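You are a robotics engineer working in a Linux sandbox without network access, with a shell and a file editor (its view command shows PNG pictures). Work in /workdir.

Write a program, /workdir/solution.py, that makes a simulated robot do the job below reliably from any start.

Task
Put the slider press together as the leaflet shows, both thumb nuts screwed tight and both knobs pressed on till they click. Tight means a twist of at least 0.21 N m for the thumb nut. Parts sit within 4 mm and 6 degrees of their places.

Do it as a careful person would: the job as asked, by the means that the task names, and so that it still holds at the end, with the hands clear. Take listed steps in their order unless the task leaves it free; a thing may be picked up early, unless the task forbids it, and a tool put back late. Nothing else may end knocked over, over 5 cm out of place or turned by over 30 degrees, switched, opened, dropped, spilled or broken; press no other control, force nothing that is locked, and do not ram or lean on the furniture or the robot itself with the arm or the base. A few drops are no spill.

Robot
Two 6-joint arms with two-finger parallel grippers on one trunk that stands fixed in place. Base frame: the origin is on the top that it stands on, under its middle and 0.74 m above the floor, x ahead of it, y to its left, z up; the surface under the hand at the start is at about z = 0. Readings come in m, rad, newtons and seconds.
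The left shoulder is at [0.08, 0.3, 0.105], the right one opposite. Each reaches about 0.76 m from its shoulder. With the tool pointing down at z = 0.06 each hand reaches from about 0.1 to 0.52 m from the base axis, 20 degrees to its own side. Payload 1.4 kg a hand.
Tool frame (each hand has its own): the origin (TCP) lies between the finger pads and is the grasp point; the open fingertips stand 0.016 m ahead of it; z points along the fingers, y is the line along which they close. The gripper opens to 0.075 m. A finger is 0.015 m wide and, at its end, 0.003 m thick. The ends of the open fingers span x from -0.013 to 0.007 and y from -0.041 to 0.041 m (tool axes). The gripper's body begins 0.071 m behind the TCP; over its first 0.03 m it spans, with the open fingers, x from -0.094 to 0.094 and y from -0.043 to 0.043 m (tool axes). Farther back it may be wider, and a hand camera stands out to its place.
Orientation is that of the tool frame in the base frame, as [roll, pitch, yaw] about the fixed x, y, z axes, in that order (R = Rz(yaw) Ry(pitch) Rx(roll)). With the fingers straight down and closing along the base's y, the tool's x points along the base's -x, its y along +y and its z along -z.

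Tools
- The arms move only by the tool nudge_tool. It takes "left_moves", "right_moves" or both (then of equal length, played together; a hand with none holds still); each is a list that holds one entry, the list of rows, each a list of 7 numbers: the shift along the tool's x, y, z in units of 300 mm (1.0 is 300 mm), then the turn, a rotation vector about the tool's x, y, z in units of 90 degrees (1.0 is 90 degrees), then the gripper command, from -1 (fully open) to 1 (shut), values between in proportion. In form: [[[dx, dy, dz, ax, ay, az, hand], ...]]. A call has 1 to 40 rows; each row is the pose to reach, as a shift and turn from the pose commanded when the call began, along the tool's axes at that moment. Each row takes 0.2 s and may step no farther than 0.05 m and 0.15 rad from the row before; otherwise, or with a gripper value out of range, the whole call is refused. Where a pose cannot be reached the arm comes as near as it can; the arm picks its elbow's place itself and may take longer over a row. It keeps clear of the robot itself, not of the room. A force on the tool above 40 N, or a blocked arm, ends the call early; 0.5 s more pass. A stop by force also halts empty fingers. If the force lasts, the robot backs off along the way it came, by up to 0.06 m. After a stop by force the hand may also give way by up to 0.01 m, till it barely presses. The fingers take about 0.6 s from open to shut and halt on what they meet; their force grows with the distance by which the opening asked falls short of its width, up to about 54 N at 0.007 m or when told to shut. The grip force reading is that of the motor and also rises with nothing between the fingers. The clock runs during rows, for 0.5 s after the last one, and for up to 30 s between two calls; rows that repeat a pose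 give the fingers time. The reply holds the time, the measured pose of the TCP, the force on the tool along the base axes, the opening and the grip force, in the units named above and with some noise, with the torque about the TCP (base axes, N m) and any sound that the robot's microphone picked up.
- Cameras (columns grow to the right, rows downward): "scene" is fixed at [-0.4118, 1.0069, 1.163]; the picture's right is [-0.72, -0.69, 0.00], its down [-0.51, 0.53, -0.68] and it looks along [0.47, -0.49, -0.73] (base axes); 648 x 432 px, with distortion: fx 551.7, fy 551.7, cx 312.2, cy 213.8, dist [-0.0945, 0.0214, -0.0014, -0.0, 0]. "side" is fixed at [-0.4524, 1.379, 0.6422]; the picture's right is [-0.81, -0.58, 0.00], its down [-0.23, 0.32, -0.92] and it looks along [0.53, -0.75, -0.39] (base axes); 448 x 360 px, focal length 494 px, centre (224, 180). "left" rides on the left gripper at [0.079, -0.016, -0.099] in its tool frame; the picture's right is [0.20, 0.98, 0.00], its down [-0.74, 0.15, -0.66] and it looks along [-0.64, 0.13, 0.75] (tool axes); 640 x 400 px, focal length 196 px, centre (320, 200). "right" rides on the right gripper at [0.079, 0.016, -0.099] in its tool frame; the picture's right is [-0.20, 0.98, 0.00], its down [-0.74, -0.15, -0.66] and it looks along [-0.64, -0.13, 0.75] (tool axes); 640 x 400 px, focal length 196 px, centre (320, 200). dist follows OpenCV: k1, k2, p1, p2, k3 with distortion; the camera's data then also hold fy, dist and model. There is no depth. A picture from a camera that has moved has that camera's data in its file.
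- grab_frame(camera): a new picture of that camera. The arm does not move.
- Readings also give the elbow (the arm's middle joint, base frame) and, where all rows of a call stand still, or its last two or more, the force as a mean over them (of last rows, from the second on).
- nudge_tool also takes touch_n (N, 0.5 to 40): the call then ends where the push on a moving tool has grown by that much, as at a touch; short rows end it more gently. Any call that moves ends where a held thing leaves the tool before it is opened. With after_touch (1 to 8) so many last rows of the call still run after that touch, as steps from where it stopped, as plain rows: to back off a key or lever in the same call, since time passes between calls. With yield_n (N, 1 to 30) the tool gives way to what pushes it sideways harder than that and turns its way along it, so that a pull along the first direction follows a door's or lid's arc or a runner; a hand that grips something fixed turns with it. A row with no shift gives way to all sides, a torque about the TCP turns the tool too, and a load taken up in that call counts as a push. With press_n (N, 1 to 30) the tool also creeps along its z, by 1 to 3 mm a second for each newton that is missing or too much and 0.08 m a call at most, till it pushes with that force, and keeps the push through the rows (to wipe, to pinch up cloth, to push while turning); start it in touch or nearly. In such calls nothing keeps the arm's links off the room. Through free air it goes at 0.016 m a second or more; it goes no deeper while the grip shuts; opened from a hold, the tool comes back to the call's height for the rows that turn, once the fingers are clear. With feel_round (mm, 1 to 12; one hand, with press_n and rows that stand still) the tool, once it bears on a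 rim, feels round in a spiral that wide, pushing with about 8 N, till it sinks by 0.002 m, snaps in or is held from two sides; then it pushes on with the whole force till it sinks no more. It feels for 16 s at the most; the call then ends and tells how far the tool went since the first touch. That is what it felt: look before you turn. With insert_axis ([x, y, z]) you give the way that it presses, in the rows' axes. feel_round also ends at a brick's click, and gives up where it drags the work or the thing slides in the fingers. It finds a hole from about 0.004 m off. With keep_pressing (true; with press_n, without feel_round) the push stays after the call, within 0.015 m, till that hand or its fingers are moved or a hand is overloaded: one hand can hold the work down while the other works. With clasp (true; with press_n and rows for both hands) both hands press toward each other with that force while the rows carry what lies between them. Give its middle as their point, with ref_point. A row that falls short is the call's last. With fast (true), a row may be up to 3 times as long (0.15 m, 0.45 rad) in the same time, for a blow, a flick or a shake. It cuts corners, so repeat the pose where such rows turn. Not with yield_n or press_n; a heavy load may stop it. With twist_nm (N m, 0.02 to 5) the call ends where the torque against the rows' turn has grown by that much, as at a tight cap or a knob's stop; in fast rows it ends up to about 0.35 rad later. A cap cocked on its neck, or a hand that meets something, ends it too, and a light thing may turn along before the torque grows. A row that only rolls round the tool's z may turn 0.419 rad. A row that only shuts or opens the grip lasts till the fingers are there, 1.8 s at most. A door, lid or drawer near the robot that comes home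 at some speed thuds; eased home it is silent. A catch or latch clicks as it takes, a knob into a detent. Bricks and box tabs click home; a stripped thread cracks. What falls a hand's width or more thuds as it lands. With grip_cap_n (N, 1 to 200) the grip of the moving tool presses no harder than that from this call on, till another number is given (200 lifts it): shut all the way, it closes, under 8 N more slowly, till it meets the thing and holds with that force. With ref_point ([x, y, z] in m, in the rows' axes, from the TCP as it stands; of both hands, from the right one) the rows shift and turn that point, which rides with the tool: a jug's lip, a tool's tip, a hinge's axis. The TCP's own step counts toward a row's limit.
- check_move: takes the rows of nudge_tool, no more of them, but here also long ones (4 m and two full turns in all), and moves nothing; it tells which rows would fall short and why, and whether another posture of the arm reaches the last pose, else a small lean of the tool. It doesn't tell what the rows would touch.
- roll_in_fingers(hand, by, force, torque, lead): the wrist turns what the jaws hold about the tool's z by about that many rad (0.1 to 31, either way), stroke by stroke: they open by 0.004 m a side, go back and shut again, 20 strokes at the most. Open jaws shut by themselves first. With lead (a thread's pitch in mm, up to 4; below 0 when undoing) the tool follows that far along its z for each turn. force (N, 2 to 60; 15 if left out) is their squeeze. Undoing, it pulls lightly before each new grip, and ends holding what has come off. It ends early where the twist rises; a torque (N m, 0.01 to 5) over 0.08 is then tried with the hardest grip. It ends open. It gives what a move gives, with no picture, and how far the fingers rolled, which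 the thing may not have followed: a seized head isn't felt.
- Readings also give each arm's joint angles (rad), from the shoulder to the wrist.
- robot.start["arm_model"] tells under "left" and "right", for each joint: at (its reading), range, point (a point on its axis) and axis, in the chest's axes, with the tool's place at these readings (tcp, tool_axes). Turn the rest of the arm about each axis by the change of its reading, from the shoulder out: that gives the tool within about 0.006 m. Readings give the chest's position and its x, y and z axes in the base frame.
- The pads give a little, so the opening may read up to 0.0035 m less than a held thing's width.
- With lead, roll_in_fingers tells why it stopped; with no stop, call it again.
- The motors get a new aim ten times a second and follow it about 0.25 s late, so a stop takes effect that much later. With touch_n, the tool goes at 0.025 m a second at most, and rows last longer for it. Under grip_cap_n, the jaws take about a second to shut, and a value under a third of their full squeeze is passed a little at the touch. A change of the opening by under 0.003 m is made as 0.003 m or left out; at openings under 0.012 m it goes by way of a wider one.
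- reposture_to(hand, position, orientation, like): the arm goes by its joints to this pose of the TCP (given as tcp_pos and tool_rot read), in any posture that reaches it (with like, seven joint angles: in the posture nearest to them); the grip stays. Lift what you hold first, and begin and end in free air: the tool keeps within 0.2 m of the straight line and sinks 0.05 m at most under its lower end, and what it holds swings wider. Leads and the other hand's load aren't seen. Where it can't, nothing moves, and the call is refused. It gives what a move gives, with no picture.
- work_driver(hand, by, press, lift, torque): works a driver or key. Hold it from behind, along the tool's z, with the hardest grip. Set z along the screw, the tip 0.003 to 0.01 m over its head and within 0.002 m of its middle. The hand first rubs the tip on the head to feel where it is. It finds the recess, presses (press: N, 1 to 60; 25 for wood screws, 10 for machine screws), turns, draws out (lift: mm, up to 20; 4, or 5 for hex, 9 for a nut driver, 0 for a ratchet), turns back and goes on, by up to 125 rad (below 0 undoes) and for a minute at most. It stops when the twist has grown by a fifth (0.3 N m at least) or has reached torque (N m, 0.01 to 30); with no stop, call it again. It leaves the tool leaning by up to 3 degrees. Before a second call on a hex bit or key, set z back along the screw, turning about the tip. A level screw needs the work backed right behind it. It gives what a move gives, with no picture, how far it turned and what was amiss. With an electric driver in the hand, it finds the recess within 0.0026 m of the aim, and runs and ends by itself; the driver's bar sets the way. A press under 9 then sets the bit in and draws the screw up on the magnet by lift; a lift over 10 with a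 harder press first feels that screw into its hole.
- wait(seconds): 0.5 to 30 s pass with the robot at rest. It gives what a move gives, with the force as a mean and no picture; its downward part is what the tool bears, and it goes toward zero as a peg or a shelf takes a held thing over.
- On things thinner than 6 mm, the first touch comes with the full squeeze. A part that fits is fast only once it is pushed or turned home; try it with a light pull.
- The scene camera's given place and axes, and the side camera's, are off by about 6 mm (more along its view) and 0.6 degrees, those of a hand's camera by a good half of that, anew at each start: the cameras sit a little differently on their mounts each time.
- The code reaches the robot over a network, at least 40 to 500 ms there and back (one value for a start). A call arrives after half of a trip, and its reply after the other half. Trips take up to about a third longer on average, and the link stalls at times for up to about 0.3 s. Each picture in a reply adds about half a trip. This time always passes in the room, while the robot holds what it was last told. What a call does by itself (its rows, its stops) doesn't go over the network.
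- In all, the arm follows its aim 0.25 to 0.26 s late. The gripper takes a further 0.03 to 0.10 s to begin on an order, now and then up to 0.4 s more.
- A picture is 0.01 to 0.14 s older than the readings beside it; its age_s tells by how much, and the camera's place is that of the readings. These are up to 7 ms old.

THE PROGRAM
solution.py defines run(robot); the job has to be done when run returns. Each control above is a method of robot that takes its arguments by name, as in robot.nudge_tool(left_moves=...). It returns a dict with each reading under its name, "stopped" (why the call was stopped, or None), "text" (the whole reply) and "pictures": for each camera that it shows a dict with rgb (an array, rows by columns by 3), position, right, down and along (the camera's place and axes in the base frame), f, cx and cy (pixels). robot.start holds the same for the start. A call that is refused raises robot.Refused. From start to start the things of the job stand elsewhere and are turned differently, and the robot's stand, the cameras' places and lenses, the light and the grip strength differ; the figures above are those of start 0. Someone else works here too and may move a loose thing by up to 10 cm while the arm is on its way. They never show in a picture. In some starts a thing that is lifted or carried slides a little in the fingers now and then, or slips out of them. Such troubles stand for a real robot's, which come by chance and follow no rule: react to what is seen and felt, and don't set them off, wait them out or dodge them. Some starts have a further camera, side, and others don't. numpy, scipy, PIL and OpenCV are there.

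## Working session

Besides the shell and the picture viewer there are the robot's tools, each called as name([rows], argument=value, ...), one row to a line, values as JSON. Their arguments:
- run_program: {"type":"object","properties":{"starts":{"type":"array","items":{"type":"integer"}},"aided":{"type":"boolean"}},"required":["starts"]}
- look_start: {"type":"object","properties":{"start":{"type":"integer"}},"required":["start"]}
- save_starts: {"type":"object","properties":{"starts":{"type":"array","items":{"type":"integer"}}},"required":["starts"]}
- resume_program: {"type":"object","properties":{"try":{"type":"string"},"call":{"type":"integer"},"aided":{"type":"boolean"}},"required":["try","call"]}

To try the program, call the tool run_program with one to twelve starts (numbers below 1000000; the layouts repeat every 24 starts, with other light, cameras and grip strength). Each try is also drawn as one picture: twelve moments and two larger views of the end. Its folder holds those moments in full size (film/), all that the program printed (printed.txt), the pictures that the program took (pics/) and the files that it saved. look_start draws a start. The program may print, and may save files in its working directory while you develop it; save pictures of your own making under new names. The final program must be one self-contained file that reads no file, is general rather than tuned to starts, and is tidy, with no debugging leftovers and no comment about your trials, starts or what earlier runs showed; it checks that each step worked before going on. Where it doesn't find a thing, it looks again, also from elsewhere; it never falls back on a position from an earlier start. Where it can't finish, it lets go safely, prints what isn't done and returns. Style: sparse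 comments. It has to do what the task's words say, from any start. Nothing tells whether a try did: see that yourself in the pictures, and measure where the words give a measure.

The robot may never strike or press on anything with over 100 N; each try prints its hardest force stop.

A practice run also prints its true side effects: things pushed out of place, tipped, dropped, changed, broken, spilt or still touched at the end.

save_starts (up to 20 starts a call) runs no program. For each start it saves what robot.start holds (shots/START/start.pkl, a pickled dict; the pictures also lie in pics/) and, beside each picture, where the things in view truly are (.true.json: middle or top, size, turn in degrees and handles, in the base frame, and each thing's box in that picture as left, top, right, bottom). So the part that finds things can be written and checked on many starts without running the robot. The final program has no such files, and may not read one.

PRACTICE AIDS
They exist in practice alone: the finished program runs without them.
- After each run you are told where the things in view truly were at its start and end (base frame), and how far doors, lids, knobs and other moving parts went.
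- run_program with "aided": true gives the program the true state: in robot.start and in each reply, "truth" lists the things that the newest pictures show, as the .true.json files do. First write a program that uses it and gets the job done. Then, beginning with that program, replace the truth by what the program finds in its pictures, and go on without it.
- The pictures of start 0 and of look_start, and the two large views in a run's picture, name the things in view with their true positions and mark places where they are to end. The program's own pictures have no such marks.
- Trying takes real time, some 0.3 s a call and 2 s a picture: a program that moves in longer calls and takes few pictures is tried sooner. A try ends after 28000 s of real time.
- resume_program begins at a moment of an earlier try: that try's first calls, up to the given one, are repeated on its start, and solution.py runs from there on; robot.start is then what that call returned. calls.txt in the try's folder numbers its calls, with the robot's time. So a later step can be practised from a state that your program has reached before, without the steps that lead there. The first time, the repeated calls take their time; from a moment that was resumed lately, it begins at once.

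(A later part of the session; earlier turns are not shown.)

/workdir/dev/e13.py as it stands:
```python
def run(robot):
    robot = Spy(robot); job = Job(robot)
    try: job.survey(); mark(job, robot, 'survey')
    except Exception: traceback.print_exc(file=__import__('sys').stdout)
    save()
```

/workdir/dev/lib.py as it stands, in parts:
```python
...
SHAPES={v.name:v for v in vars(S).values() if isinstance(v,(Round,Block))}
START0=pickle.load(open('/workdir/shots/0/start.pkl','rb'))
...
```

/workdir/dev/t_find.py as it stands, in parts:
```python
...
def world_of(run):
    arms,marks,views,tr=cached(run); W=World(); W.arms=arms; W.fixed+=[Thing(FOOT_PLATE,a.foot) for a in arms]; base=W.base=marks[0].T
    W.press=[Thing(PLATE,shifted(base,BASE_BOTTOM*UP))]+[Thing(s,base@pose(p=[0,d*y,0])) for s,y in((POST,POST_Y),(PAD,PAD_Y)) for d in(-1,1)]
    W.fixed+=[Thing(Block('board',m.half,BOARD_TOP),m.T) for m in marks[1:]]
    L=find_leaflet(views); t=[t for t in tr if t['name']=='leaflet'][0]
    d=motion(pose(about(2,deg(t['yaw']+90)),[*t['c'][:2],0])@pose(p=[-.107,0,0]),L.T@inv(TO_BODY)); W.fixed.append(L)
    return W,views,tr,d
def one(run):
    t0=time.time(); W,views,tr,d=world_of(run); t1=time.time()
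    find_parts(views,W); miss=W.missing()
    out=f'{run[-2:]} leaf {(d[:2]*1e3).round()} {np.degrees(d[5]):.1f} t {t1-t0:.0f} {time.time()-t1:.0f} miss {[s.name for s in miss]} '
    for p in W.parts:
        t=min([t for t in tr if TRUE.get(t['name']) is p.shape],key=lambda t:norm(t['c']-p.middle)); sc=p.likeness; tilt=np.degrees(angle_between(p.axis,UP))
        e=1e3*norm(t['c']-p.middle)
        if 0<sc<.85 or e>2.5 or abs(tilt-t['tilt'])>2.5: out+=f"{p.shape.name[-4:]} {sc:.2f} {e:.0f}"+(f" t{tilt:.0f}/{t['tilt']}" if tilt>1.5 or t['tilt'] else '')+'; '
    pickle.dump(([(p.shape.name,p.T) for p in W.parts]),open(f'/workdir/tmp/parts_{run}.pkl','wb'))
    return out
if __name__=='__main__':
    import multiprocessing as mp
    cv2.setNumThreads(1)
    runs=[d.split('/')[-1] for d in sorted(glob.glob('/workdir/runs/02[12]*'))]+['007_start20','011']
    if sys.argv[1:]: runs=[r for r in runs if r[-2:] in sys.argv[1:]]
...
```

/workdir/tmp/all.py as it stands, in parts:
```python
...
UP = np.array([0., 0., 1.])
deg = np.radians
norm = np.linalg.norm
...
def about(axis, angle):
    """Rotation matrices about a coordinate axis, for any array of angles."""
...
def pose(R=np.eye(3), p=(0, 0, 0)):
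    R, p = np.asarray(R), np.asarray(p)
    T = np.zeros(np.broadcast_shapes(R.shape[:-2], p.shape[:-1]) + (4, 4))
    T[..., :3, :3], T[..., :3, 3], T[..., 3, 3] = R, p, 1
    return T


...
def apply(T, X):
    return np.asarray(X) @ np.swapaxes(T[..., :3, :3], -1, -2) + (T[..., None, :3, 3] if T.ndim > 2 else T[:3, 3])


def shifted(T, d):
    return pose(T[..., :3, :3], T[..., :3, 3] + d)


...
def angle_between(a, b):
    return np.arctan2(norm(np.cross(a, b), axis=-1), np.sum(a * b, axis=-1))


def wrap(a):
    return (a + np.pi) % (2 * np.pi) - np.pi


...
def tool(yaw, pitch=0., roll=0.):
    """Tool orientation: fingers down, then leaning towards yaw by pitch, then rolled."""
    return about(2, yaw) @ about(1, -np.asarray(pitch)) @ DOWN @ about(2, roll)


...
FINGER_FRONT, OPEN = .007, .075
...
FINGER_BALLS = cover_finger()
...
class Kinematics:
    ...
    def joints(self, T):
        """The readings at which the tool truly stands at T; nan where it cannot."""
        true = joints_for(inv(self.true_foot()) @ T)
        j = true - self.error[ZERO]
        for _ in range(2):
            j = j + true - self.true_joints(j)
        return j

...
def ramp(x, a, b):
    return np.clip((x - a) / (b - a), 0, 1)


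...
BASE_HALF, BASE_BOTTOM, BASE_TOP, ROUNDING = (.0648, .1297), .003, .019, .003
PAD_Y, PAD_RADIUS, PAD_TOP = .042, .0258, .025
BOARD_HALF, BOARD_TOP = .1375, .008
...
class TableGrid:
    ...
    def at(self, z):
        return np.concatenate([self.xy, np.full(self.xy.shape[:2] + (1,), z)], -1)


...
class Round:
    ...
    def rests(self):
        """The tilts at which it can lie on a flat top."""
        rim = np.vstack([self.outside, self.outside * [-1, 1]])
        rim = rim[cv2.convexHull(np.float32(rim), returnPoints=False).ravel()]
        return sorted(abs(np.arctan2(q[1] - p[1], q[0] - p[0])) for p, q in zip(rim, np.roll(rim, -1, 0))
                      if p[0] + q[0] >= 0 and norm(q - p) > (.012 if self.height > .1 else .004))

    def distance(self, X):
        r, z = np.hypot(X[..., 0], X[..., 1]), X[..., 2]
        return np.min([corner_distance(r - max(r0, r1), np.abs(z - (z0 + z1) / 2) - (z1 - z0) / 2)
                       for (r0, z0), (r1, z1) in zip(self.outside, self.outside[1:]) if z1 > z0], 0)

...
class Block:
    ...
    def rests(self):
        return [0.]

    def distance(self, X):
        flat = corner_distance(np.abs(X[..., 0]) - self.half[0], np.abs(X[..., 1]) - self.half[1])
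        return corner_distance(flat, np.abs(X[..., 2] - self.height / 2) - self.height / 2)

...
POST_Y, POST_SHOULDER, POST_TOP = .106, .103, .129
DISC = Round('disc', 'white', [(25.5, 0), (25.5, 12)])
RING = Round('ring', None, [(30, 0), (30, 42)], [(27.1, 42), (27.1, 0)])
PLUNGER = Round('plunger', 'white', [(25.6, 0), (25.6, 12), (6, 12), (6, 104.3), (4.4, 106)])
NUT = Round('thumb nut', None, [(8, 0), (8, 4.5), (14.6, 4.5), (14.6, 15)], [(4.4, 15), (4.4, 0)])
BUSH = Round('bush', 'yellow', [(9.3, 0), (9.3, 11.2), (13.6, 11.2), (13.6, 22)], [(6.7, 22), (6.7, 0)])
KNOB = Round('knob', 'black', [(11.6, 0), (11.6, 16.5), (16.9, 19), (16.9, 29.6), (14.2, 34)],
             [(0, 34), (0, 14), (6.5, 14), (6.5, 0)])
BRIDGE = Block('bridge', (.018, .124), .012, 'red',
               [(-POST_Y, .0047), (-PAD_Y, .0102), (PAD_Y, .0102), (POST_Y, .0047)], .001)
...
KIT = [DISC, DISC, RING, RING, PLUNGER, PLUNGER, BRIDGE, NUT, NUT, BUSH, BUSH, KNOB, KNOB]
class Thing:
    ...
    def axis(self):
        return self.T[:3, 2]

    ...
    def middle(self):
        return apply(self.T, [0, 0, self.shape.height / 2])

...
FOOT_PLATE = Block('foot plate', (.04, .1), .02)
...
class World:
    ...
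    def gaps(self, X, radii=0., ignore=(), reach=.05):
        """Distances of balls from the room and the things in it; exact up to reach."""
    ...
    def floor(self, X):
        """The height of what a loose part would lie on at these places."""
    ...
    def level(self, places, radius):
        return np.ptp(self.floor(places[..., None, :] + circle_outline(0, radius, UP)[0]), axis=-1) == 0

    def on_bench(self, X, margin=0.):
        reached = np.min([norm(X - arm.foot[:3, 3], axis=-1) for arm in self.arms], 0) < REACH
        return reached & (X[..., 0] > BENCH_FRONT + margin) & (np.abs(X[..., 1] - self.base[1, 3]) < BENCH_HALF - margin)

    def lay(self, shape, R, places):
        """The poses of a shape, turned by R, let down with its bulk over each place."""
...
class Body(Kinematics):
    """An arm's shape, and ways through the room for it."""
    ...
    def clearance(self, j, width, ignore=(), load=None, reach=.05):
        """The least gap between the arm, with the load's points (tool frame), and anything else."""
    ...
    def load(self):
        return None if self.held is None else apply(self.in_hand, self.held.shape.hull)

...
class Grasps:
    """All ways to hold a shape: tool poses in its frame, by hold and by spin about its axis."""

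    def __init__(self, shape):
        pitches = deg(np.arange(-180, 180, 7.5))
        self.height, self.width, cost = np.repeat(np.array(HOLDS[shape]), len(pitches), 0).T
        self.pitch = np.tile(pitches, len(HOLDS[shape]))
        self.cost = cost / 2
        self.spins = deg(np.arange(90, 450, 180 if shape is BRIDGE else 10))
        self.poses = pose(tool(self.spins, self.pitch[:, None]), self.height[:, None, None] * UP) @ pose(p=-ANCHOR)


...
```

run_program(starts=[52,53,54,56,58,59,60,63,67,70], aided=true)

```text
start 52: the program ran to its end; ended at 80 s after 66 calls; force stops 0; side effects: none; picture: runs/022_start52/film.png
truly, at the start (base frame, m): press bridge middle [0.223, 0.545, 0.013], turned -3.0 degrees; forming disc middle [0.478, 0.293, 0.006], turned 122.0 degrees; forming ring middle [0.596, 0.586, 0.021], turned -87.0 degrees; plunger middle [0.473, 0.191, 0.053], turned 14.0 degrees; guide bush middle [0.48, 0.479, 0.019], turned -107.0 degrees; forming disc middle [0.146, 0.369, 0.006], turned 129.0 degrees; forming ring middle [0.446, 0.547, 0.029], turned 17.0 degrees; plunger middle [0.334, -0.196, 0.061], turned -178.0 degrees; guide bush middle [0.411, 0.781, 0.011], turned -67.0 degrees; thumb nut middle [0.229, -0.168, 0.016], turned -137.0 degrees; press knob middle [0.423, -0.087, 0.025], turned -137.0 degrees; thumb nut middle [0.606, -0.143, 0.008], turned 79.0 degrees; press knob middle [0.419, 0.067, 0.017], turned 153.0 degrees; blue board middle [0.388, 0.565, 0.004], turned -90.0 degrees; blue board middle [0.306, -0.083, 0.004], turned -115.0 degrees; press base middle [0.358, 0.25, 0.065], turned -90.0 degrees
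truly, at the end (base frame, m): press bridge middle [0.223, 0.545, 0.013], turned -3.0 degrees; forming disc middle [0.478, 0.293, 0.006], turned 122.0 degrees; forming ring middle [0.596, 0.586, 0.021], turned -87.0 degrees; plunger middle [0.473, 0.191, 0.053], turned 14.0 degrees; guide bush middle [0.48, 0.479, 0.019], turned -107.0 degrees; forming disc middle [0.146, 0.369, 0.006], turned 129.0 degrees; forming ring middle [0.446, 0.547, 0.029], turned 17.0 degrees; plunger middle [0.334, -0.196, 0.061], turned -178.0 degrees; guide bush middle [0.411, 0.781, 0.011], turned -67.0 degrees; thumb nut middle [0.229, -0.168, 0.016], turned -137.0 degrees; press knob middle [0.423, -0.087, 0.025], turned -137.0 degrees; thumb nut middle [0.606, -0.143, 0.008], turned 79.0 degrees; press knob middle [0.419, 0.067, 0.017], turned 153.0 degrees; blue board middle [0.388, 0.565, 0.004], turned -90.0 degrees; ground round panel middle [0.258, -0.92, 0.034], turned -90.0 degrees; panel holder middle [0.258, -0.92, 0.008], turned -90.0 degrees
# state 66 survey

start 53: the program ran to its end; ended at 85 s after 66 calls; force stops 0; side effects: none; picture: runs/022_start53/film.png
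truly, at the start (base frame, m): press bridge middle [0.572, 0.346, 0.012], turned -25.0 degrees; forming disc middle [0.17, 0.356, 0.006], turned -95.0 degrees; forming ring middle [0.243, 0.492, 0.026], turned -3.0 degrees; plunger middle [0.184, -0.192, 0.061], turned 57.0 degrees; guide bush middle [0.353, 0.306, 0.019], turned 94.0 degrees; forming disc middle [0.391, 0.472, 0.014], turned -3.0 degrees; forming ring middle [0.279, 0.298, 0.029], turned 152.0 degrees; plunger middle [0.366, -0.211, 0.061], turned 3.0 degrees; guide bush middle [0.203, 0.136, 0.011], turned 38.0 degrees; thumb nut middle [0.515, -0.046, 0.008], turned 105.0 degrees; press knob middle [0.34, -0.399, 0.025], turned -94.0 degrees; thumb nut middle [0.224, -0.382, 0.016], turned 110.0 degrees; press knob middle [0.448, -0.366, 0.025], turned -56.0 degrees; blue board middle [0.312, -0.284, 0.004], turned -70.0 degrees; blue board middle [0.388, 0.365, 0.004], turned -90.0 degrees; press base middle [0.358, 0.05, 0.065], turned -90.0 degrees
truly, at the end (base frame, m): press bridge middle [0.572, 0.346, 0.012], turned -25.0 degrees; forming disc middle [0.17, 0.356, 0.006], turned -95.0 degrees; forming ring middle [0.243, 0.492, 0.026], turned -3.0 degrees; plunger middle [0.184, -0.192, 0.061], turned 57.0 degrees; guide bush middle [0.353, 0.306, 0.019], turned 94.0 degrees; forming disc middle [0.391, 0.472, 0.014], turned -3.0 degrees; forming ring middle [0.279, 0.298, 0.029], turned 152.0 degrees; plunger middle [0.366, -0.211, 0.061], turned 3.0 degrees; guide bush middle [0.203, 0.136, 0.011], turned 38.0 degrees; thumb nut middle [0.515, -0.046, 0.008], turned 105.0 degrees; press knob middle [0.34, -0.399, 0.025], turned -94.0 degrees; thumb nut middle [0.224, -0.382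, 0.016], turned 110.0 degrees; press knob middle [0.448, -0.366, 0.025], turned -56.0 degrees; blue board middle [0.388, 0.365, 0.004], turned -90.0 degrees; blue board middle [0.312, -0.284, 0.004], turned -70.0 degrees
# state 66 survey

start 54: the program ran to its end; ended at 78 s after 66 calls; force stops 0; side effects: none; picture: runs/022_start54/film.png
truly, at the start (base frame, m): press bridge middle [0.5, 0.718, 0.012], turned -41.0 degrees; forming disc middle [0.163, 0.267, 0.006], turned 173.0 degrees; forming ring middle [0.16, 0.382, 0.021], turned -104.0 degrees; plunger middle [0.277, 0.071, 0.061], turned -162.0 degrees; guide bush middle [0.158, 0.785, 0.011], turned 83.0 degrees; forming disc middle [0.484, 0.234, 0.006], turned -26.0 degrees; forming ring middle [0.27, 0.7, 0.029], turned -127.0 degrees; plunger middle [0.214, -0.112, 0.061], turned -109.0 degrees; guide bush middle [0.268, 0.617, 0.019], turned 124.0 degrees; thumb nut middle [0.125, -0.025, 0.016], turned 22.0 degrees; press knob middle [0.232, -0.005, 0.025], turned 169.0 degrees; thumb nut middle [0.346, -0.054, 0.016], turned -76.0 degrees; press knob middle [0.509, 0.111, 0.017], turned -173.0 degrees; press base middle [0.358, 0.3, 0.065], turned -90.0 degrees; leaflet middle [0.659, 0.314, 0.133], turned -92.0 degrees; blue board middle [0.255, -0.028, 0.004], turned -111.0 degrees
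truly, at the end (base frame, m): press bridge middle [0.5, 0.718, 0.012], turned -41.0 degrees; forming disc middle [0.163, 0.267, 0.006], turned 173.0 degrees; forming ring middle [0.16, 0.382, 0.021], turned -104.0 degrees; plunger middle [0.277, 0.071, 0.061], turned -162.0 degrees; guide bush middle [0.158, 0.785, 0.011], turned 83.0 degrees; forming disc middle [0.484, 0.234, 0.006], turned -26.0 degrees; forming ring middle [0.27, 0.7, 0.029], turned -127.0 degrees; plunger middle [0.214, -0.112, 0.061], turned -109.0 degrees; guide bush middle [0.268, 0.617, 0.019], turned 124.0 degrees; thumb nut middle [0.125, -0.025, 0.016], turned 22.0 degrees; press knob middle [0.232, -0.005, 0.025], turned 169.0 degrees; thumb nut middle [0.346, -0.054, 0.016], turned -76.0 degrees; press knob middle [0.509, 0.111, 0.017], turned -173.0 degrees; blue board middle [0.322, 0.68, 0.004], turned -95.0 degrees; ground round panel middle [0.258, -0.87, 0.034], turned -90.0 degrees; panel holder middle [0.258, -0.87, 0.008], turned -90.0 degrees
# state 66 survey

start 56: the program ran to its end; ended at 85 s after 66 calls; force stops 0; side effects: none; picture: runs/022_start56/film.png
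truly, at the start (base frame, m): press bridge middle [0.559, 0.517, 0.012], turned -167.0 degrees; forming disc middle [0.307, 0.686, 0.006], turned 159.0 degrees; forming ring middle [0.365, 0.366, 0.029], turned 9.0 degrees; plunger middle [0.511, -0.059, 0.061], turned 51.0 degrees; guide bush middle [0.332, 0.53, 0.019], turned -70.0 degrees; forming disc middle [0.171, 0.446, 0.006], turned -63.0 degrees; forming ring middle [0.478, 0.254, 0.021], turned -26.0 degrees; plunger middle [0.394, -0.144, 0.061], turned -53.0 degrees; guide bush middle [0.398, 0.436, 0.019], turned -7.0 degrees; thumb nut middle [0.419, -0.294, 0.016], turned 11.0 degrees; press knob middle [0.174, 0.023, 0.017], turned 26.0 degrees; thumb nut middle [0.273, -0.214, 0.016], turned 19.0 degrees; press knob middle [0.238, -0.002, 0.017], turned -56.0 degrees; blue board middle [0.388, -0.165, 0.004], turned -90.0 degrees; press base middle [0.358, 0.15, 0.065], turned -90.0 degrees; blue board middle [0.388, 0.465, 0.004], turned -90.0 degrees
truly, at the end (base frame, m): press bridge middle [0.559, 0.517, 0.012], turned -167.0 degrees; forming disc middle [0.307, 0.686, 0.006], turned 159.0 degrees; forming ring middle [0.365, 0.366, 0.029], turned 9.0 degrees; plunger middle [0.511, -0.059, 0.061], turned 51.0 degrees; guide bush middle [0.332, 0.53, 0.019], turned -70.0 degrees; forming disc middle [0.171, 0.446, 0.006], turned -63.0 degrees; forming ring middle [0.478, 0.254, 0.021], turned -26.0 degrees; plunger middle [0.394, -0.144, 0.061], turned -53.0 degrees; guide bush middle [0.398, 0.436, 0.019], turned -7.0 degrees; thumb nut middle [0.419, -0.294, 0.016], turned 11.0 degrees; press knob middle [0.174, 0.023, 0.017], turned 26.0 degrees; thumb nut middle [0.273, -0.214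, 0.016], turned 19.0 degrees; press knob middle [0.238, -0.002, 0.017], turned -56.0 degrees; blue board middle [0.388, 0.465, 0.004], turned -90.0 degrees; ground round panel middle [0.258, -1.02, 0.034], turned -90.0 degrees
# state 66 survey

start 58: the program ran to its end; ended at 81 s after 66 calls; force stops 0; side effects: none; picture: runs/022_start58/film.png
truly, at the start (base frame, m): press bridge middle [0.565, 0.627, 0.01], turned 62.0 degrees; forming disc middle [0.181, 0.363, 0.006], turned -145.0 degrees; forming ring middle [0.213, 0.562, 0.027], turned -3.0 degrees; plunger middle [0.475, 0.319, 0.053], turned 160.0 degrees; forming disc middle [0.437, 0.658, 0.014], turned 70.0 degrees; forming ring middle [0.116, 0.662, 0.021], turned 55.0 degrees; plunger middle [0.358, -0.174, 0.061], turned -94.0 degrees; guide bush middle [0.465, 0.387, 0.011], turned 54.0 degrees; thumb nut middle [0.456, 0.125, 0.008], turned 91.0 degrees; press knob middle [0.12, 0.187, 0.017], turned -165.0 degrees; thumb nut middle [0.617, -0.136, 0.008], turned 145.0 degrees; press knob middle [0.187, -0.173, 0.025], turned 0.0 degrees; blue board middle [0.367, 0.605, 0.004], turned -93.0 degrees; blue board middle [0.289, -0.085, 0.004], turned -71.0 degrees; press base middle [0.358, 0.25, 0.065], turned -90.0 degrees
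truly, at the end (base frame, m): press bridge middle [0.565, 0.627, 0.01], turned 62.0 degrees; forming disc middle [0.181, 0.363, 0.006], turned -145.0 degrees; forming ring middle [0.213, 0.562, 0.027], turned -3.0 degrees; plunger middle [0.475, 0.319, 0.053], turned 160.0 degrees; guide bush middle [0.344, 0.76, 0.011], turned -134.0 degrees; forming disc middle [0.437, 0.658, 0.014], turned 70.0 degrees; forming ring middle [0.116, 0.662, 0.021], turned 55.0 degrees; plunger middle [0.358, -0.174, 0.061], turned -94.0 degrees; guide bush middle [0.465, 0.387, 0.011], turned 54.0 degrees; thumb nut middle [0.456, 0.125, 0.008], turned 91.0 degrees; press knob middle [0.12, 0.187, 0.017], turned -165.0 degrees; thumb nut middle [0.617, -0.136, 0.008], turned 145.0 degrees; press knob middle [0.187, -0.173, 0.025], turned 0.0 degrees; blue board middle [0.367, 0.605, 0.004], turned -93.0 degrees; ground round panel middle [0.258, -0.92, 0.034], turned -90.0 degrees; panel holder middle [0.258, -0.92, 0.008], turned -90.0 degrees
# state 66 survey

start 59: the program ran to its end; ended at 85 s after 66 calls; force stops 0; side effects: none; picture: runs/022_start59/film.png
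truly, at the start (base frame, m): press bridge middle [0.575, 0.282, 0.012], turned 23.0 degrees; forming disc middle [0.394, 0.246, 0.014], turned 107.0 degrees; forming ring middle [0.503, 0.016, 0.021], turned -121.0 degrees; plunger middle [0.453, -0.244, 0.057], turned 130.0 degrees; guide bush middle [0.286, 0.189, 0.019], turned 135.0 degrees; forming disc middle [0.118, 0.167, 0.006], turned -40.0 degrees; forming ring middle [0.197, 0.037, 0.021], turned -1.0 degrees; plunger middle [0.22, -0.443, 0.061], turned -111.0 degrees; guide bush middle [0.375, 0.417, 0.019], turned -56.0 degrees; thumb nut middle [0.453, -0.45, 0.016], turned 20.0 degrees; press knob middle [0.375, -0.385, 0.025], turned -145.0 degrees; thumb nut middle [0.378, -0.486, 0.016], turned 110.0 degrees; press knob middle [0.558, -0.494, 0.017], turned 91.0 degrees; blue board middle [0.394, 0.286, 0.004], turned -92.0 degrees; blue board middle [0.35, -0.393, 0.004], turned -95.0 degrees; press base middle [0.358, -0.05, 0.065], turned -90.0 degrees
truly, at the end (base frame, m): press bridge middle [0.575, 0.282, 0.012], turned 23.0 degrees; forming disc middle [0.394, 0.246, 0.014], turned 107.0 degrees; forming ring middle [0.503, 0.016, 0.021], turned -121.0 degrees; plunger middle [0.453, -0.244, 0.057], turned 130.0 degrees; guide bush middle [0.286, 0.189, 0.019], turned 135.0 degrees; forming disc middle [0.118, 0.167, 0.006], turned -40.0 degrees; forming ring middle [0.197, 0.037, 0.021], turned -1.0 degrees; plunger middle [0.22, -0.443, 0.061], turned -111.0 degrees; guide bush middle [0.375, 0.417, 0.019], turned -56.0 degrees; thumb nut middle [0.453, -0.45, 0.016], turned 20.0 degrees; press knob middle [0.375, -0.385, 0.025], turned -145.0 degrees; thumb nut middle [0.378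, -0.486, 0.016], turned 110.0 degrees; press knob middle [0.558, -0.494, 0.017], turned 91.0 degrees; blue board middle [0.35, -0.393, 0.004], turned -95.0 degrees
# state 66 survey

start 60: the program ran to its end; ended at 81 s after 66 calls; force stops 0; side effects: none; picture: runs/022_start60/film.png
truly, at the start (base frame, m): press bridge middle [0.445, 0.519, 0.013], turned -115.0 degrees; forming disc middle [0.278, 0.373, 0.014], turned 132.0 degrees; forming ring middle [0.438, 0.233, 0.029], turned -120.0 degrees; plunger middle [0.26, -0.171, 0.061], turned -68.0 degrees; guide bush middle [0.187, 0.184, 0.011], turned 30.0 degrees; forming disc middle [0.497, 0.086, 0.006], turned 136.0 degrees; forming ring middle [0.183, 0.101, 0.021], turned -51.0 degrees; plunger middle [0.388, -0.199, 0.061], turned 37.0 degrees; guide bush middle [0.669, 0.367, 0.011], turned 131.0 degrees; thumb nut middle [0.303, -0.257, 0.016], turned -125.0 degrees; press knob middle [0.136, -0.166, 0.017], turned 120.0 degrees; thumb nut middle [0.611, -0.311, 0.008], turned -163.0 degrees; press knob middle [0.516, -0.242, 0.025], turned -127.0 degrees; blue board middle [0.398, -0.252, 0.004], turned -88.0 degrees; blue board middle [0.388, 0.365, 0.004], turned -90.0 degrees; press base middle [0.358, 0.05, 0.065], turned -90.0 degrees
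truly, at the end (base frame, m): press bridge middle [0.445, 0.519, 0.013], turned -115.0 degrees; forming disc middle [0.278, 0.373, 0.014], turned 132.0 degrees; forming ring middle [0.438, 0.233, 0.029], turned -120.0 degrees; plunger middle [0.26, -0.171, 0.061], turned -68.0 degrees; guide bush middle [0.187, 0.184, 0.011], turned 30.0 degrees; forming disc middle [0.497, 0.086, 0.006], turned 136.0 degrees; forming ring middle [0.183, 0.101, 0.021], turned -51.0 degrees; plunger middle [0.388, -0.199, 0.061], turned 37.0 degrees; guide bush middle [0.669, 0.367, 0.011], turned 131.0 degrees; thumb nut middle [0.303, -0.257, 0.016], turned -125.0 degrees; press knob middle [0.136, -0.166, 0.017], turned 120.0 degrees; thumb nut middle [0.611, -0.311, 0.008], turned -163.0 degrees; press knob middle [0.516, -0.242, 0.025], turned -127.0 degrees; blue board middle [0.388, 0.365, 0.004], turned -90.0 degrees
# state 66 survey

start 63: the program ran to its end; ended at 89 s after 66 calls; force stops 0; side effects: none; picture: runs/022_start63/film.png
truly, at the start (base frame, m): press bridge middle [0.419, 0.622, 0.012], turned -47.0 degrees; forming disc middle [0.493, 0.193, 0.006], turned 143.0 degrees; forming ring middle [0.184, 0.353, 0.021], turned 99.0 degrees; plunger middle [0.31, -0.074, 0.061], turned 75.0 degrees; guide bush middle [0.172, 0.535, 0.011], turned 132.0 degrees; forming disc middle [0.175, 0.177, 0.006], turned 114.0 degrees; forming ring middle [0.565, 0.447, 0.026], turned 19.0 degrees; plunger middle [0.222, -0.319, 0.061], turned -46.0 degrees; guide bush middle [0.328, 0.372, 0.019], turned -102.0 degrees; thumb nut middle [0.517, 0.055, 0.008], turned -17.0 degrees; press knob middle [0.221, 0.055, 0.017], turned 1.0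 degrees; thumb nut middle [0.281, -0.195, 0.016], turned -86.0 degrees; press knob middle [0.352, -0.251, 0.025], turned -38.0 degrees; blue board middle [0.315, -0.204, 0.004], turned -75.0 degrees; press base middle [0.358, 0.15, 0.065], turned -90.0 degrees; blue board middle [0.403, 0.457, 0.004], turned -90.0 degrees
truly, at the end (base frame, m): press bridge middle [0.419, 0.622, 0.012], turned -47.0 degrees; forming disc middle [0.493, 0.193, 0.006], turned 143.0 degrees; forming ring middle [0.184, 0.353, 0.021], turned 99.0 degrees; plunger middle [0.31, -0.074, 0.061], turned 75.0 degrees; guide bush middle [0.172, 0.535, 0.011], turned 132.0 degrees; forming disc middle [0.175, 0.177, 0.006], turned 114.0 degrees; forming ring middle [0.565, 0.447, 0.026], turned 19.0 degrees; plunger middle [0.222, -0.319, 0.061], turned -46.0 degrees; guide bush middle [0.328, 0.372, 0.019], turned -102.0 degrees; thumb nut middle [0.517, 0.055, 0.008], turned -17.0 degrees; press knob middle [0.221, 0.055, 0.017], turned 1.0 degrees; thumb nut middle [0.281, -0.195, 0.016], turned -86.0 degrees; press knob middle [0.352, -0.251, 0.025], turned -38.0 degrees; blue board middle [0.403, 0.457, 0.004], turned -90.0 degrees; ground round panel middle [0.258, -1.02, 0.034], turned -90.0 degrees
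# state 66 survey

start 67: the program ran to its end; ended at 85 s after 66 calls; force stops 0; side effects: none; picture: runs/022_start67/film.png
truly, at the start (base frame, m): press bridge middle [0.468, 0.469, 0.014], turned -85.0 degrees; forming disc middle [0.226, 0.581, 0.014], turned 70.0 degrees; forming ring middle [0.198, 0.162, 0.021], turned 109.0 degrees; plunger middle [0.276, -0.146, 0.061], turned -67.0 degrees; guide bush middle [0.558, 0.398, 0.011], turned 167.0 degrees; forming disc middle [0.39, 0.587, 0.014], turned 174.0 degrees; forming ring middle [0.394, 0.478, 0.029], turned 163.0 degrees; plunger middle [0.344, -0.298, 0.061], turned -134.0 degrees; guide bush middle [0.494, 0.167, 0.011], turned -22.0 degrees; thumb nut middle [0.503, -0.213, 0.016], turned 56.0 degrees; press knob middle [0.188, 0.041, 0.017], turned 15.0 degrees; thumb nut middle [0.447, -0.186, 0.016], turned -36.0 degrees; press knob middle [0.435, -0.295, 0.025], turned 15.0 degrees; blue board middle [0.39, -0.183, 0.004], turned -93.0 degrees; blue board middle [0.363, 0.459, 0.004], turned -85.0 degrees; press base middle [0.358, 0.15, 0.065], turned -90.0 degrees
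truly, at the end (base frame, m): press bridge middle [0.468, 0.469, 0.014], turned -85.0 degrees; forming disc middle [0.226, 0.581, 0.014], turned 70.0 degrees; forming ring middle [0.198, 0.162, 0.021], turned 109.0 degrees; plunger middle [0.276, -0.146, 0.061], turned -67.0 degrees; guide bush middle [0.558, 0.398, 0.011], turned 167.0 degrees; forming disc middle [0.39, 0.587, 0.014], turned 174.0 degrees; forming ring middle [0.394, 0.478, 0.029], turned 163.0 degrees; plunger middle [0.344, -0.298, 0.061], turned -134.0 degrees; guide bush middle [0.494, 0.167, 0.011], turned -22.0 degrees; thumb nut middle [0.503, -0.213, 0.016], turned 56.0 degrees; press knob middle [0.188, 0.041, 0.017], turned 15.0 degrees; thumb nut middle [0.447, -0.186, 0.016], turned -36.0 degrees; press knob middle [0.435, -0.295, 0.025], turned 15.0 degrees; blue board middle [0.363, 0.459, 0.004], turned -85.0 degrees; ground round panel middle [0.258, -1.02, 0.034], turned -90.0 degrees
# state 66 survey

start 70: the program ran to its end; ended at 110 s after 66 calls; force stops 0; side effects: none; picture: runs/022_start70/film.png
truly, at the start (base frame, m): press bridge middle [0.381, 0.789, 0.006], turned -162.0 degrees; forming disc middle [0.5, 0.686, 0.014], turned 89.0 degrees; forming ring middle [0.171, 0.571, 0.021], turned -62.0 degrees; plunger middle [0.437, -0.177, 0.058], turned -29.0 degrees; guide bush middle [0.518, 0.624, 0.019], turned -111.0 degrees; forming disc middle [0.386, 0.433, 0.014], turned 2.0 degrees; forming ring middle [0.506, 0.453, 0.029], turned -3.0 degrees; plunger middle [0.126, 0.084, 0.053], turned 68.0 degrees; guide bush middle [0.362, 0.621, 0.019], turned 170.0 degrees; thumb nut middle [0.152, 0.204, 0.008], turned 30.0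 degrees; press knob middle [0.223, 0.25, 0.017], turned 155.0 degrees; thumb nut middle [0.291, -0.219, 0.016], turned 72.0 degrees; press knob middle [0.23, 0.136, 0.017], turned -119.0 degrees; blue board middle [0.388, 0.565, 0.004], turned -90.0 degrees; blue board middle [0.295, -0.107, 0.004], turned -110.0 degrees; press base middle [0.358, 0.25, 0.065], turned -90.0 degrees
truly, at the end (base frame, m): press bridge middle [0.381, 0.789, 0.006], turned -162.0 degrees; forming disc middle [0.5, 0.686, 0.014], turned 89.0 degrees; forming ring middle [0.171, 0.571, 0.021], turned -62.0 degrees; plunger middle [0.437, -0.177, 0.058], turned -29.0 degrees; guide bush middle [0.518, 0.624, 0.019], turned -111.0 degrees; forming disc middle [0.386, 0.433, 0.014], turned 2.0 degrees; forming ring middle [0.506, 0.453, 0.029], turned -3.0 degrees; plunger middle [0.126, 0.084, 0.053], turned 68.0 degrees; guide bush middle [0.362, 0.621, 0.019], turned 170.0 degrees; thumb nut middle [0.152, 0.204, 0.008], turned 30.0 degrees; press knob middle [0.223, 0.25, 0.017], turned 155.0 degrees; thumb nut middle [0.291, -0.219, 0.016], turned 72.0 degrees; press knob middle [0.23, 0.136, 0.017], turned -119.0 degrees; blue board middle [0.388, 0.565, 0.004], turned -90.0 degrees; ground round panel middle [0.258, -0.92, 0.034], turned -90.0 degrees; panel holder middle [0.258, -0.92, 0.008], turned -90.0 degrees
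# state 66 survey
```

```bash
cd /workdir; cat tmp/find.txt; cat > src/j_plan.py <<'EOF'


# ---------------------------------------------------------------- planning

ANCHOR = np.array([0, 0, .01])
HOVER, GAP, NARROW_GAP = .03, .016, .009
TRANSFER, EASY = 3., 4.5
# Where the fingers' ends may take each part: distance from its axis, height, width there and a cost.
HOLDS = {
    DISC: [(0, .0085, .051, 0), (0, .0105, .051, .15), (0, .0125, .051, .5), (0, .002, .051, .2)],
    RING: [(0, .026, .06, 0), (0, .034, .06, .15)],
    PLUNGER: [(0, .07, .012, 0), (0, .09, .012, .15), (0, .035, .012, .25)],
    BRIDGE: [(along, height, .036, cost + 30 * abs(along)) for along in (0, -.022, .022, -.062, .062, -.085, .085)
             for height, cost in ((.0085, 0), (.011, .15))],
    NUT: [(0, .0105, .029, 0), (0, .013, .029, .2), (0, .006, .029, .2)],
    BUSH: [(0, .02, .027, 0), (0, .022, .027, .1), (0, .015, .027, .1)],
    KNOB: [(0, .024, .034, 0), (0, .028, .034, .15)],
}


class Grasps:
    """All ways to hold a shape: tool poses in its frame, by hold and by spin about its axis."""

    def __init__(self, shape):
        pitches = deg(np.arange(-180, 180, 7.5))
        self.along, self.height, self.width, self.cost = np.repeat(np.array(HOLDS[shape]), len(pitches), 0).T
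        self.pitch = np.tile(pitches, len(HOLDS[shape]))
        self.spins = deg(np.arange(90, 450, 180 if shape is BRIDGE else 10))
        places = np.c_[self.along, 0 * self.along, self.height]
        self.poses = pose(about(2, self.spins)) @ pose(tool(0, self.pitch), places)[:, None] @ pose(p=-ANCHOR)


GRASPS = {shape: Grasps(shape) for shape in HOLDS}


def tool_costs(arm, poses, widths, rise, gap, steepest):
    """What each tool pose costs, come to from rise above with the fingers open by gap; inf where it fails."""
    cost = np.full(poses.shape[:-2], np.inf)
    index = np.nonzero(-poses[..., 2, 2] > np.cos(steepest))
    poses, widths = poses[index], np.minimum(np.broadcast_to(widths, cost.shape)[index] + gap, OPEN)
    levels = np.r_[0, np.linspace(.008, rise, 2 + int(rise / .035))]
    path = np.stack([arm.joints(shifted(poses, z * UP)) for z in levels], 1)
    spare, room = arm.spare(path).min(1), np.ones(len(poses))
    good = (spare > .04) & (np.abs(path[..., 4]).max(1) < 1.)
    good &= apply(poses, FINGER_BALLS[:, :3])[..., 2].min(1) > .002
    for width in np.unique(widths):
        for k in range(len(levels)):
            these = np.nonzero(good & (widths == width))[0]
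            if len(these):
                free = arm.clearance(path[these, k], width, reach=.01)
                good[these] = free > (.0015 if k else .001)
                room[these] = np.minimum(room[these], free if k else free + .004)
    j = path[:, 0]
    effort = (3 * (1 + poses[:, 2, 2]) + .3 * j[:, 4] ** 2 + .05 * j[:, 5] ** 2 + .5 * ramp(spare, .2, .04)
              + .6 * ramp(j[:, 2], 1.2, .5) + 1.5 * ramp(room, gap / 2.2, 0))
    cost[index] = np.where(good, effort, np.inf)
    return cost


def grasp_costs(arm, part, T, rise=HOVER, gap=GAP, steepest=1.35, every=1):
    """The cost of every grasp of the part if it stood at T."""
    grasps, was = GRASPS[part.shape], part.T
    part.T = T
    cost = tool_costs(arm, T @ grasps.poses[:, ::every], grasps.width[:, None], rise, gap, steepest)
    part.T = was
    return cost + grasps.cost[:, None]


def free_places(world, part):
    """Level places with room around them, and how cramped each is."""
    X = TableGrid(.02).at(.025).reshape(-1, 3)
    X = X[world.on_bench(X, .08) & world.level(X, min(part.size, .04) + .012) & (world.floor(X) < BASE_TOP)]
    others = [thing for thing in world.things if thing is not part and thing.middle[2] > BOARD_TOP / 2]
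    low, high = (np.min([thing.distance(X + z * UP) for thing in others], 0) - min(part.size, .06) for z in (-.01, .075))
    roomy = low > .02
    return X[roomy], (ramp(low, .06, .01) + ramp(high, .12, .02))[roomy]


def falls_to(shape, tilt):
    """The tilt at which a part comes to rest when it is let go at this one."""
    def height(tilt):
        return -((shape.hull - shape.bulk) @ about(1, tilt)[2]).min()

    step = .02 * np.sign(height(tilt - .01) - height(tilt + .01))
    while height(tilt + step) < height(tilt):
        tilt += step
    return min(shape.rests(), key=lambda rest: abs(rest - abs(wrap(tilt))))


def stages(world, part):
    """Poses in which the part could be laid by on its way, each with the poses to let it go in."""
    shape, (places, cramped) = part.shape, free_places(world, part)
    feet = np.array([arm.foot[:3, 3] for arm in world.arms])
    reach = norm(places[:, None] - feet, axis=-1)
    cramped = cramped + .7 * norm(places - part.centre, axis=1) + .5 * norm(places - world.base[:3, 3], axis=1)
    nearest = norm(feet - part.centre, axis=1).argmin()
    wishes = [4 * np.abs(reach[:, nearest] - r) for r in (.38, .28)] + [4 * reach.max(1)] * 2
    wishes.append(4 * np.abs(reach[:, 1 - nearest] - .33) + 20 * ramp(reach[:, nearest], .5, .6))
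    tilt = angle_between(part.axis, UP)
    for k, wish in enumerate(wishes if len(places) else ()):
        place = places[(cramped + wish).argmin()]
        cramped = cramped + 2 * (norm(places - place, axis=1) < .06)
        bearing = np.arctan2(*(place - feet[nearest])[1::-1])
        for rest in shape.rests():
            if rest > tilt + .1 or rest > 2.5 or (rest and k > 1):
                continue
            tilts = [rest + off for off in (0, -.26, -.13, .13, .26) if not off or (
                tilt > .3 and (rest or off > 0) and falls_to(shape, rest + 1.5 * off) == rest)]
            turns = (0, .8, 1.6, 2.4) if shape is BRIDGE else (0, 1.57, 3.14, 4.71) if tilt > .3 else (0,)
            for turn in turns:
                poses = [world.lay(shape, about(2, bearing + turn) @ about(1, t), place)[0] for t in [rest] + tilts]
                if world.gaps(apply(poses[0], shape.hull) + .012 * UP, ignore=[part]).min() > .003:
                    yield poses[0], poses[1:]


class Move:
    """Taking a part by one grasp to its seat or, with a release pose, to where it is to rest."""

    def __init__(self, cost, part, arm, hold, spin, release=None, rest=None):
        self.cost, self.part, self.arm, self.hold, self.spin = cost, part, arm, hold, spin
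        self.release, self.rest = release, rest


def plan(world, part, seat, by_stages):
    """The first move on the part's cheapest way to its seat."""
    def costs(T, **how):
        return np.array([grasp_costs(arm, part, T, **how) for arm in world.arms])

    first = costs(part.T)
    takes, targets = [first.min(2)], [()]
    puts = [2 * costs(world.base @ seat.local, rise=seat.rise, gap=NARROW_GAP, steepest=.85).min(2)]
    every = 1 if part.shape is BRIDGE else 3
    for rest, releases in stages(world, part) if by_stages and np.isfinite(first).any() else ():
        take = costs(rest, every=every).min(2)
        for T in releases:
            off = angle_between(T[:3, 2], rest[:3, 2])
            takes.append(take)
            puts.append(costs(T, every=every).min(2) + 5 * off if off > .01 else take)
            targets.append((T, rest))
    steps = np.array(takes)[:, None] + np.array(puts) + TRANSFER
    remaining = np.r_[0, np.full(len(takes) - 1, np.inf)]
    for _ in range(5):
        remaining[1:] = (steps[1:].min((2, 3)) + remaining).min(1)
    total = steps[0] + remaining[:, None, None]
    target, arm, hold = np.unravel_index(total.argmin(), total.shape)
    return Move(total.min() - TRANSFER, part, world.arms[arm], hold, first[arm, hold].argmin(), *targets[target])


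def best_move(world, parts, seat):
    for by_stages in (False, True):
        move = min((plan(world, part, seat, by_stages) for part in parts), key=lambda move: move.cost)
        if move.cost < EASY:
            break
    return move


# For each part: its distance from the press's middle, its height when home and when merely laid on,
# and the heights at which it has to find its way over or into an earlier part.
SEATS = {
    DISC: (PAD_Y, PAD_TOP, PAD_TOP, [(.029, None)]),
    RING: (PAD_Y, BASE_TOP, BASE_TOP, [(.037, DISC)]),
    PLUNGER: (PAD_Y, .037, .037, [(.061, RING)]),
    BRIDGE: (0, POST_SHOULDER, POST_SHOULDER, [(.143, None), (POST_TOP, None)]),
    NUT: (POST_Y, .115, .1225, [(POST_TOP, None)]),
    BUSH: (PAD_Y, .104, .114, [(.143, PLUNGER)]),
    KNOB: (PAD_Y, .129, .131, [(.143, PLUNGER)]),
}


class Seat:
    def __init__(self, shape, side):
        y, self.home, self.laid, self.gates = SEATS[shape]
        self.shape, self.side, self.part = shape, side, None
        self.local = pose(p=[0, side * y, self.home])
        self.rise = self.gates[0][0] + .012 - self.home
        self.name = shape.name if shape is BRIDGE else f'{"left" if side > 0 else "right"} {shape.name}'
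EOF
cat > dev/t_plan.py <<'EOF'
from t_find import *
def body_world(run):
    W,views,tr,d=world_of(run); old=W.arms; W.arms=[]; W.fixed=[t for t in W.fixed if t.shape is not FOOT_PLATE]
    for a in old:
        b=Body(START0,a.name,W); b.error=a.error; b.camera_seat=a.camera_seat
    W.parts=[Thing(SHAPES[n],T) for n,T in pickle.load(open(f'/workdir/tmp/parts_{run}.pkl','rb'))]
    return W
def sim(run):
    W=body_world(run); out=f'{run[-2:]}({int(run.split("start")[-1])%24 if "start" in run else 1}) '; t0=time.time()
    for k,shape in enumerate(KIT):
        seat=Seat(shape,1 if KIT.index(shape)==k else -1); s=''
        for n in range(7):
            parts=[p for p in W.parts if p.shape is shape and not p.fitted]
            if not parts: s+='?'; break
            m=best_move(W,parts,seat); G=GRASPS[shape]
            if np.isinf(m.cost):
                s+='INF'; m.part.T=W.base@seat.local; m.part.fitted=True; break
            if n or m.release is not None or m.cost>EASY or G.along[m.hold]: s+=f'{m.arm.name[0]}{np.degrees(G.pitch[m.hold]):.0f}'+(f'@{G.along[m.hold]}' if G.along[m.hold] else '')
            if m.release is None:
                m.part.T=W.base@seat.local; m.part.fitted=True; s+=f'={m.cost:.0f}' if m.cost>EASY else ''; break
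            m.part.T=m.rest; t=np.degrees(angle_between(m.release[:3,2],UP)); s+='>'+(f'(t{t:.0f})' if t>1 else '')
        if s: out+=f'{shape.name[-4:]} {s}; '
    return out+f'[{time.time()-t0:.0f}s]'
if __name__=='__main__':
    import multiprocessing as mp
    cv2.setNumThreads(1)
    runs=[d.split('/')[-1] for d in sorted(glob.glob('/workdir/runs/02[12]*'))]+['007_start20','011']
    if sys.argv[1:]: runs=[r for r in runs if r[-2:] in sys.argv[1:]]
    with mp.Pool(2) as P:
        for o in P.imap(sim,runs): print(o,flush=True)
EOF
sleep 100; cat tmp/find.txt
```

```text
48 leaf [1. 1.] -0.6 t 0 101 miss [] idge 1.13 3;  nut 0.87 2 t15/0; knob 0.64 3 t172/180; 
50 leaf [1. 4.] -2.3 t 0 92 miss [] bush 0.75 1 t73/71; knob 0.68 1 t122/122; 
51 leaf [ 1. -1.] 0.8 t 0 40 miss [] bush 0.73 2 t69/71; 
55 leaf [ 1. -1.] 0.1 t 0 32 miss [] 
57 leaf [1. 2.] -0.8 t 0 31 miss [] ring 0.99 1 t14/9; bush 0.80 1 t180/180; 
61 leaf [1. 1.] -0.7 t 0 49 miss [] knob 0.90 3; nger 0.82 3;  nut 0.83 1; knob 0.82 1;  nut 0.79 1 t34/33; 
62 leaf [1. 2.] -1.5 t 0 27 miss [] 
64 leaf [ 2. -0.] 0.4 t 0 44 miss []  nut 0.82 1; knob 0.82 1; knob 0.76 1 t74/74; 
48 leaf [1. 1.] -0.6 t 0 101 miss [] idge 1.13 3;  nut 0.87 2 t15/0; knob 0.64 3 t172/180; 
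50 leaf [1. 4.] -2.3 t 0 92 miss [] bush 0.75 1 t73/71; knob 0.68 1 t122/122; 
51 leaf [ 1. -1.] 0.8 t 0 40 miss [] bush 0.73 2 t69/71; 
55 leaf [ 1. -1.] 0.1 t 0 32 miss [] 
57 leaf [1. 2.] -0.8 t 0 31 miss [] ring 0.99 1 t14/9; bush 0.80 1 t180/180; 
61 leaf [1. 1.] -0.7 t 0 49 miss [] knob 0.90 3; nger 0.82 3;  nut 0.83 1; knob 0.82 1;  nut 0.79 1 t34/33; 
62 leaf [1. 2.] -1.5 t 0 27 miss [] 
64 leaf [ 2. -0.] 0.4 t 0 44 miss []  nut 0.82 1; knob 0.82 1; knob 0.76 1 t74/74; 
65 leaf [ 2. -0.] 0.4 t 0 79 miss []  nut 0.75 1 t41/44; knob 0.73 2 t74/74; 
66 leaf [1. 1.] -0.3 t 0 57 miss []  nut 0.76 1; 
69 leaf [ 2. -1.] 0.5 t 0 56 miss [] bush 0.82 1 t180/180;  nut 0.77 0 t39/42; 
71 leaf [0. 0.] -0.3 t 0 31 miss [] 
```

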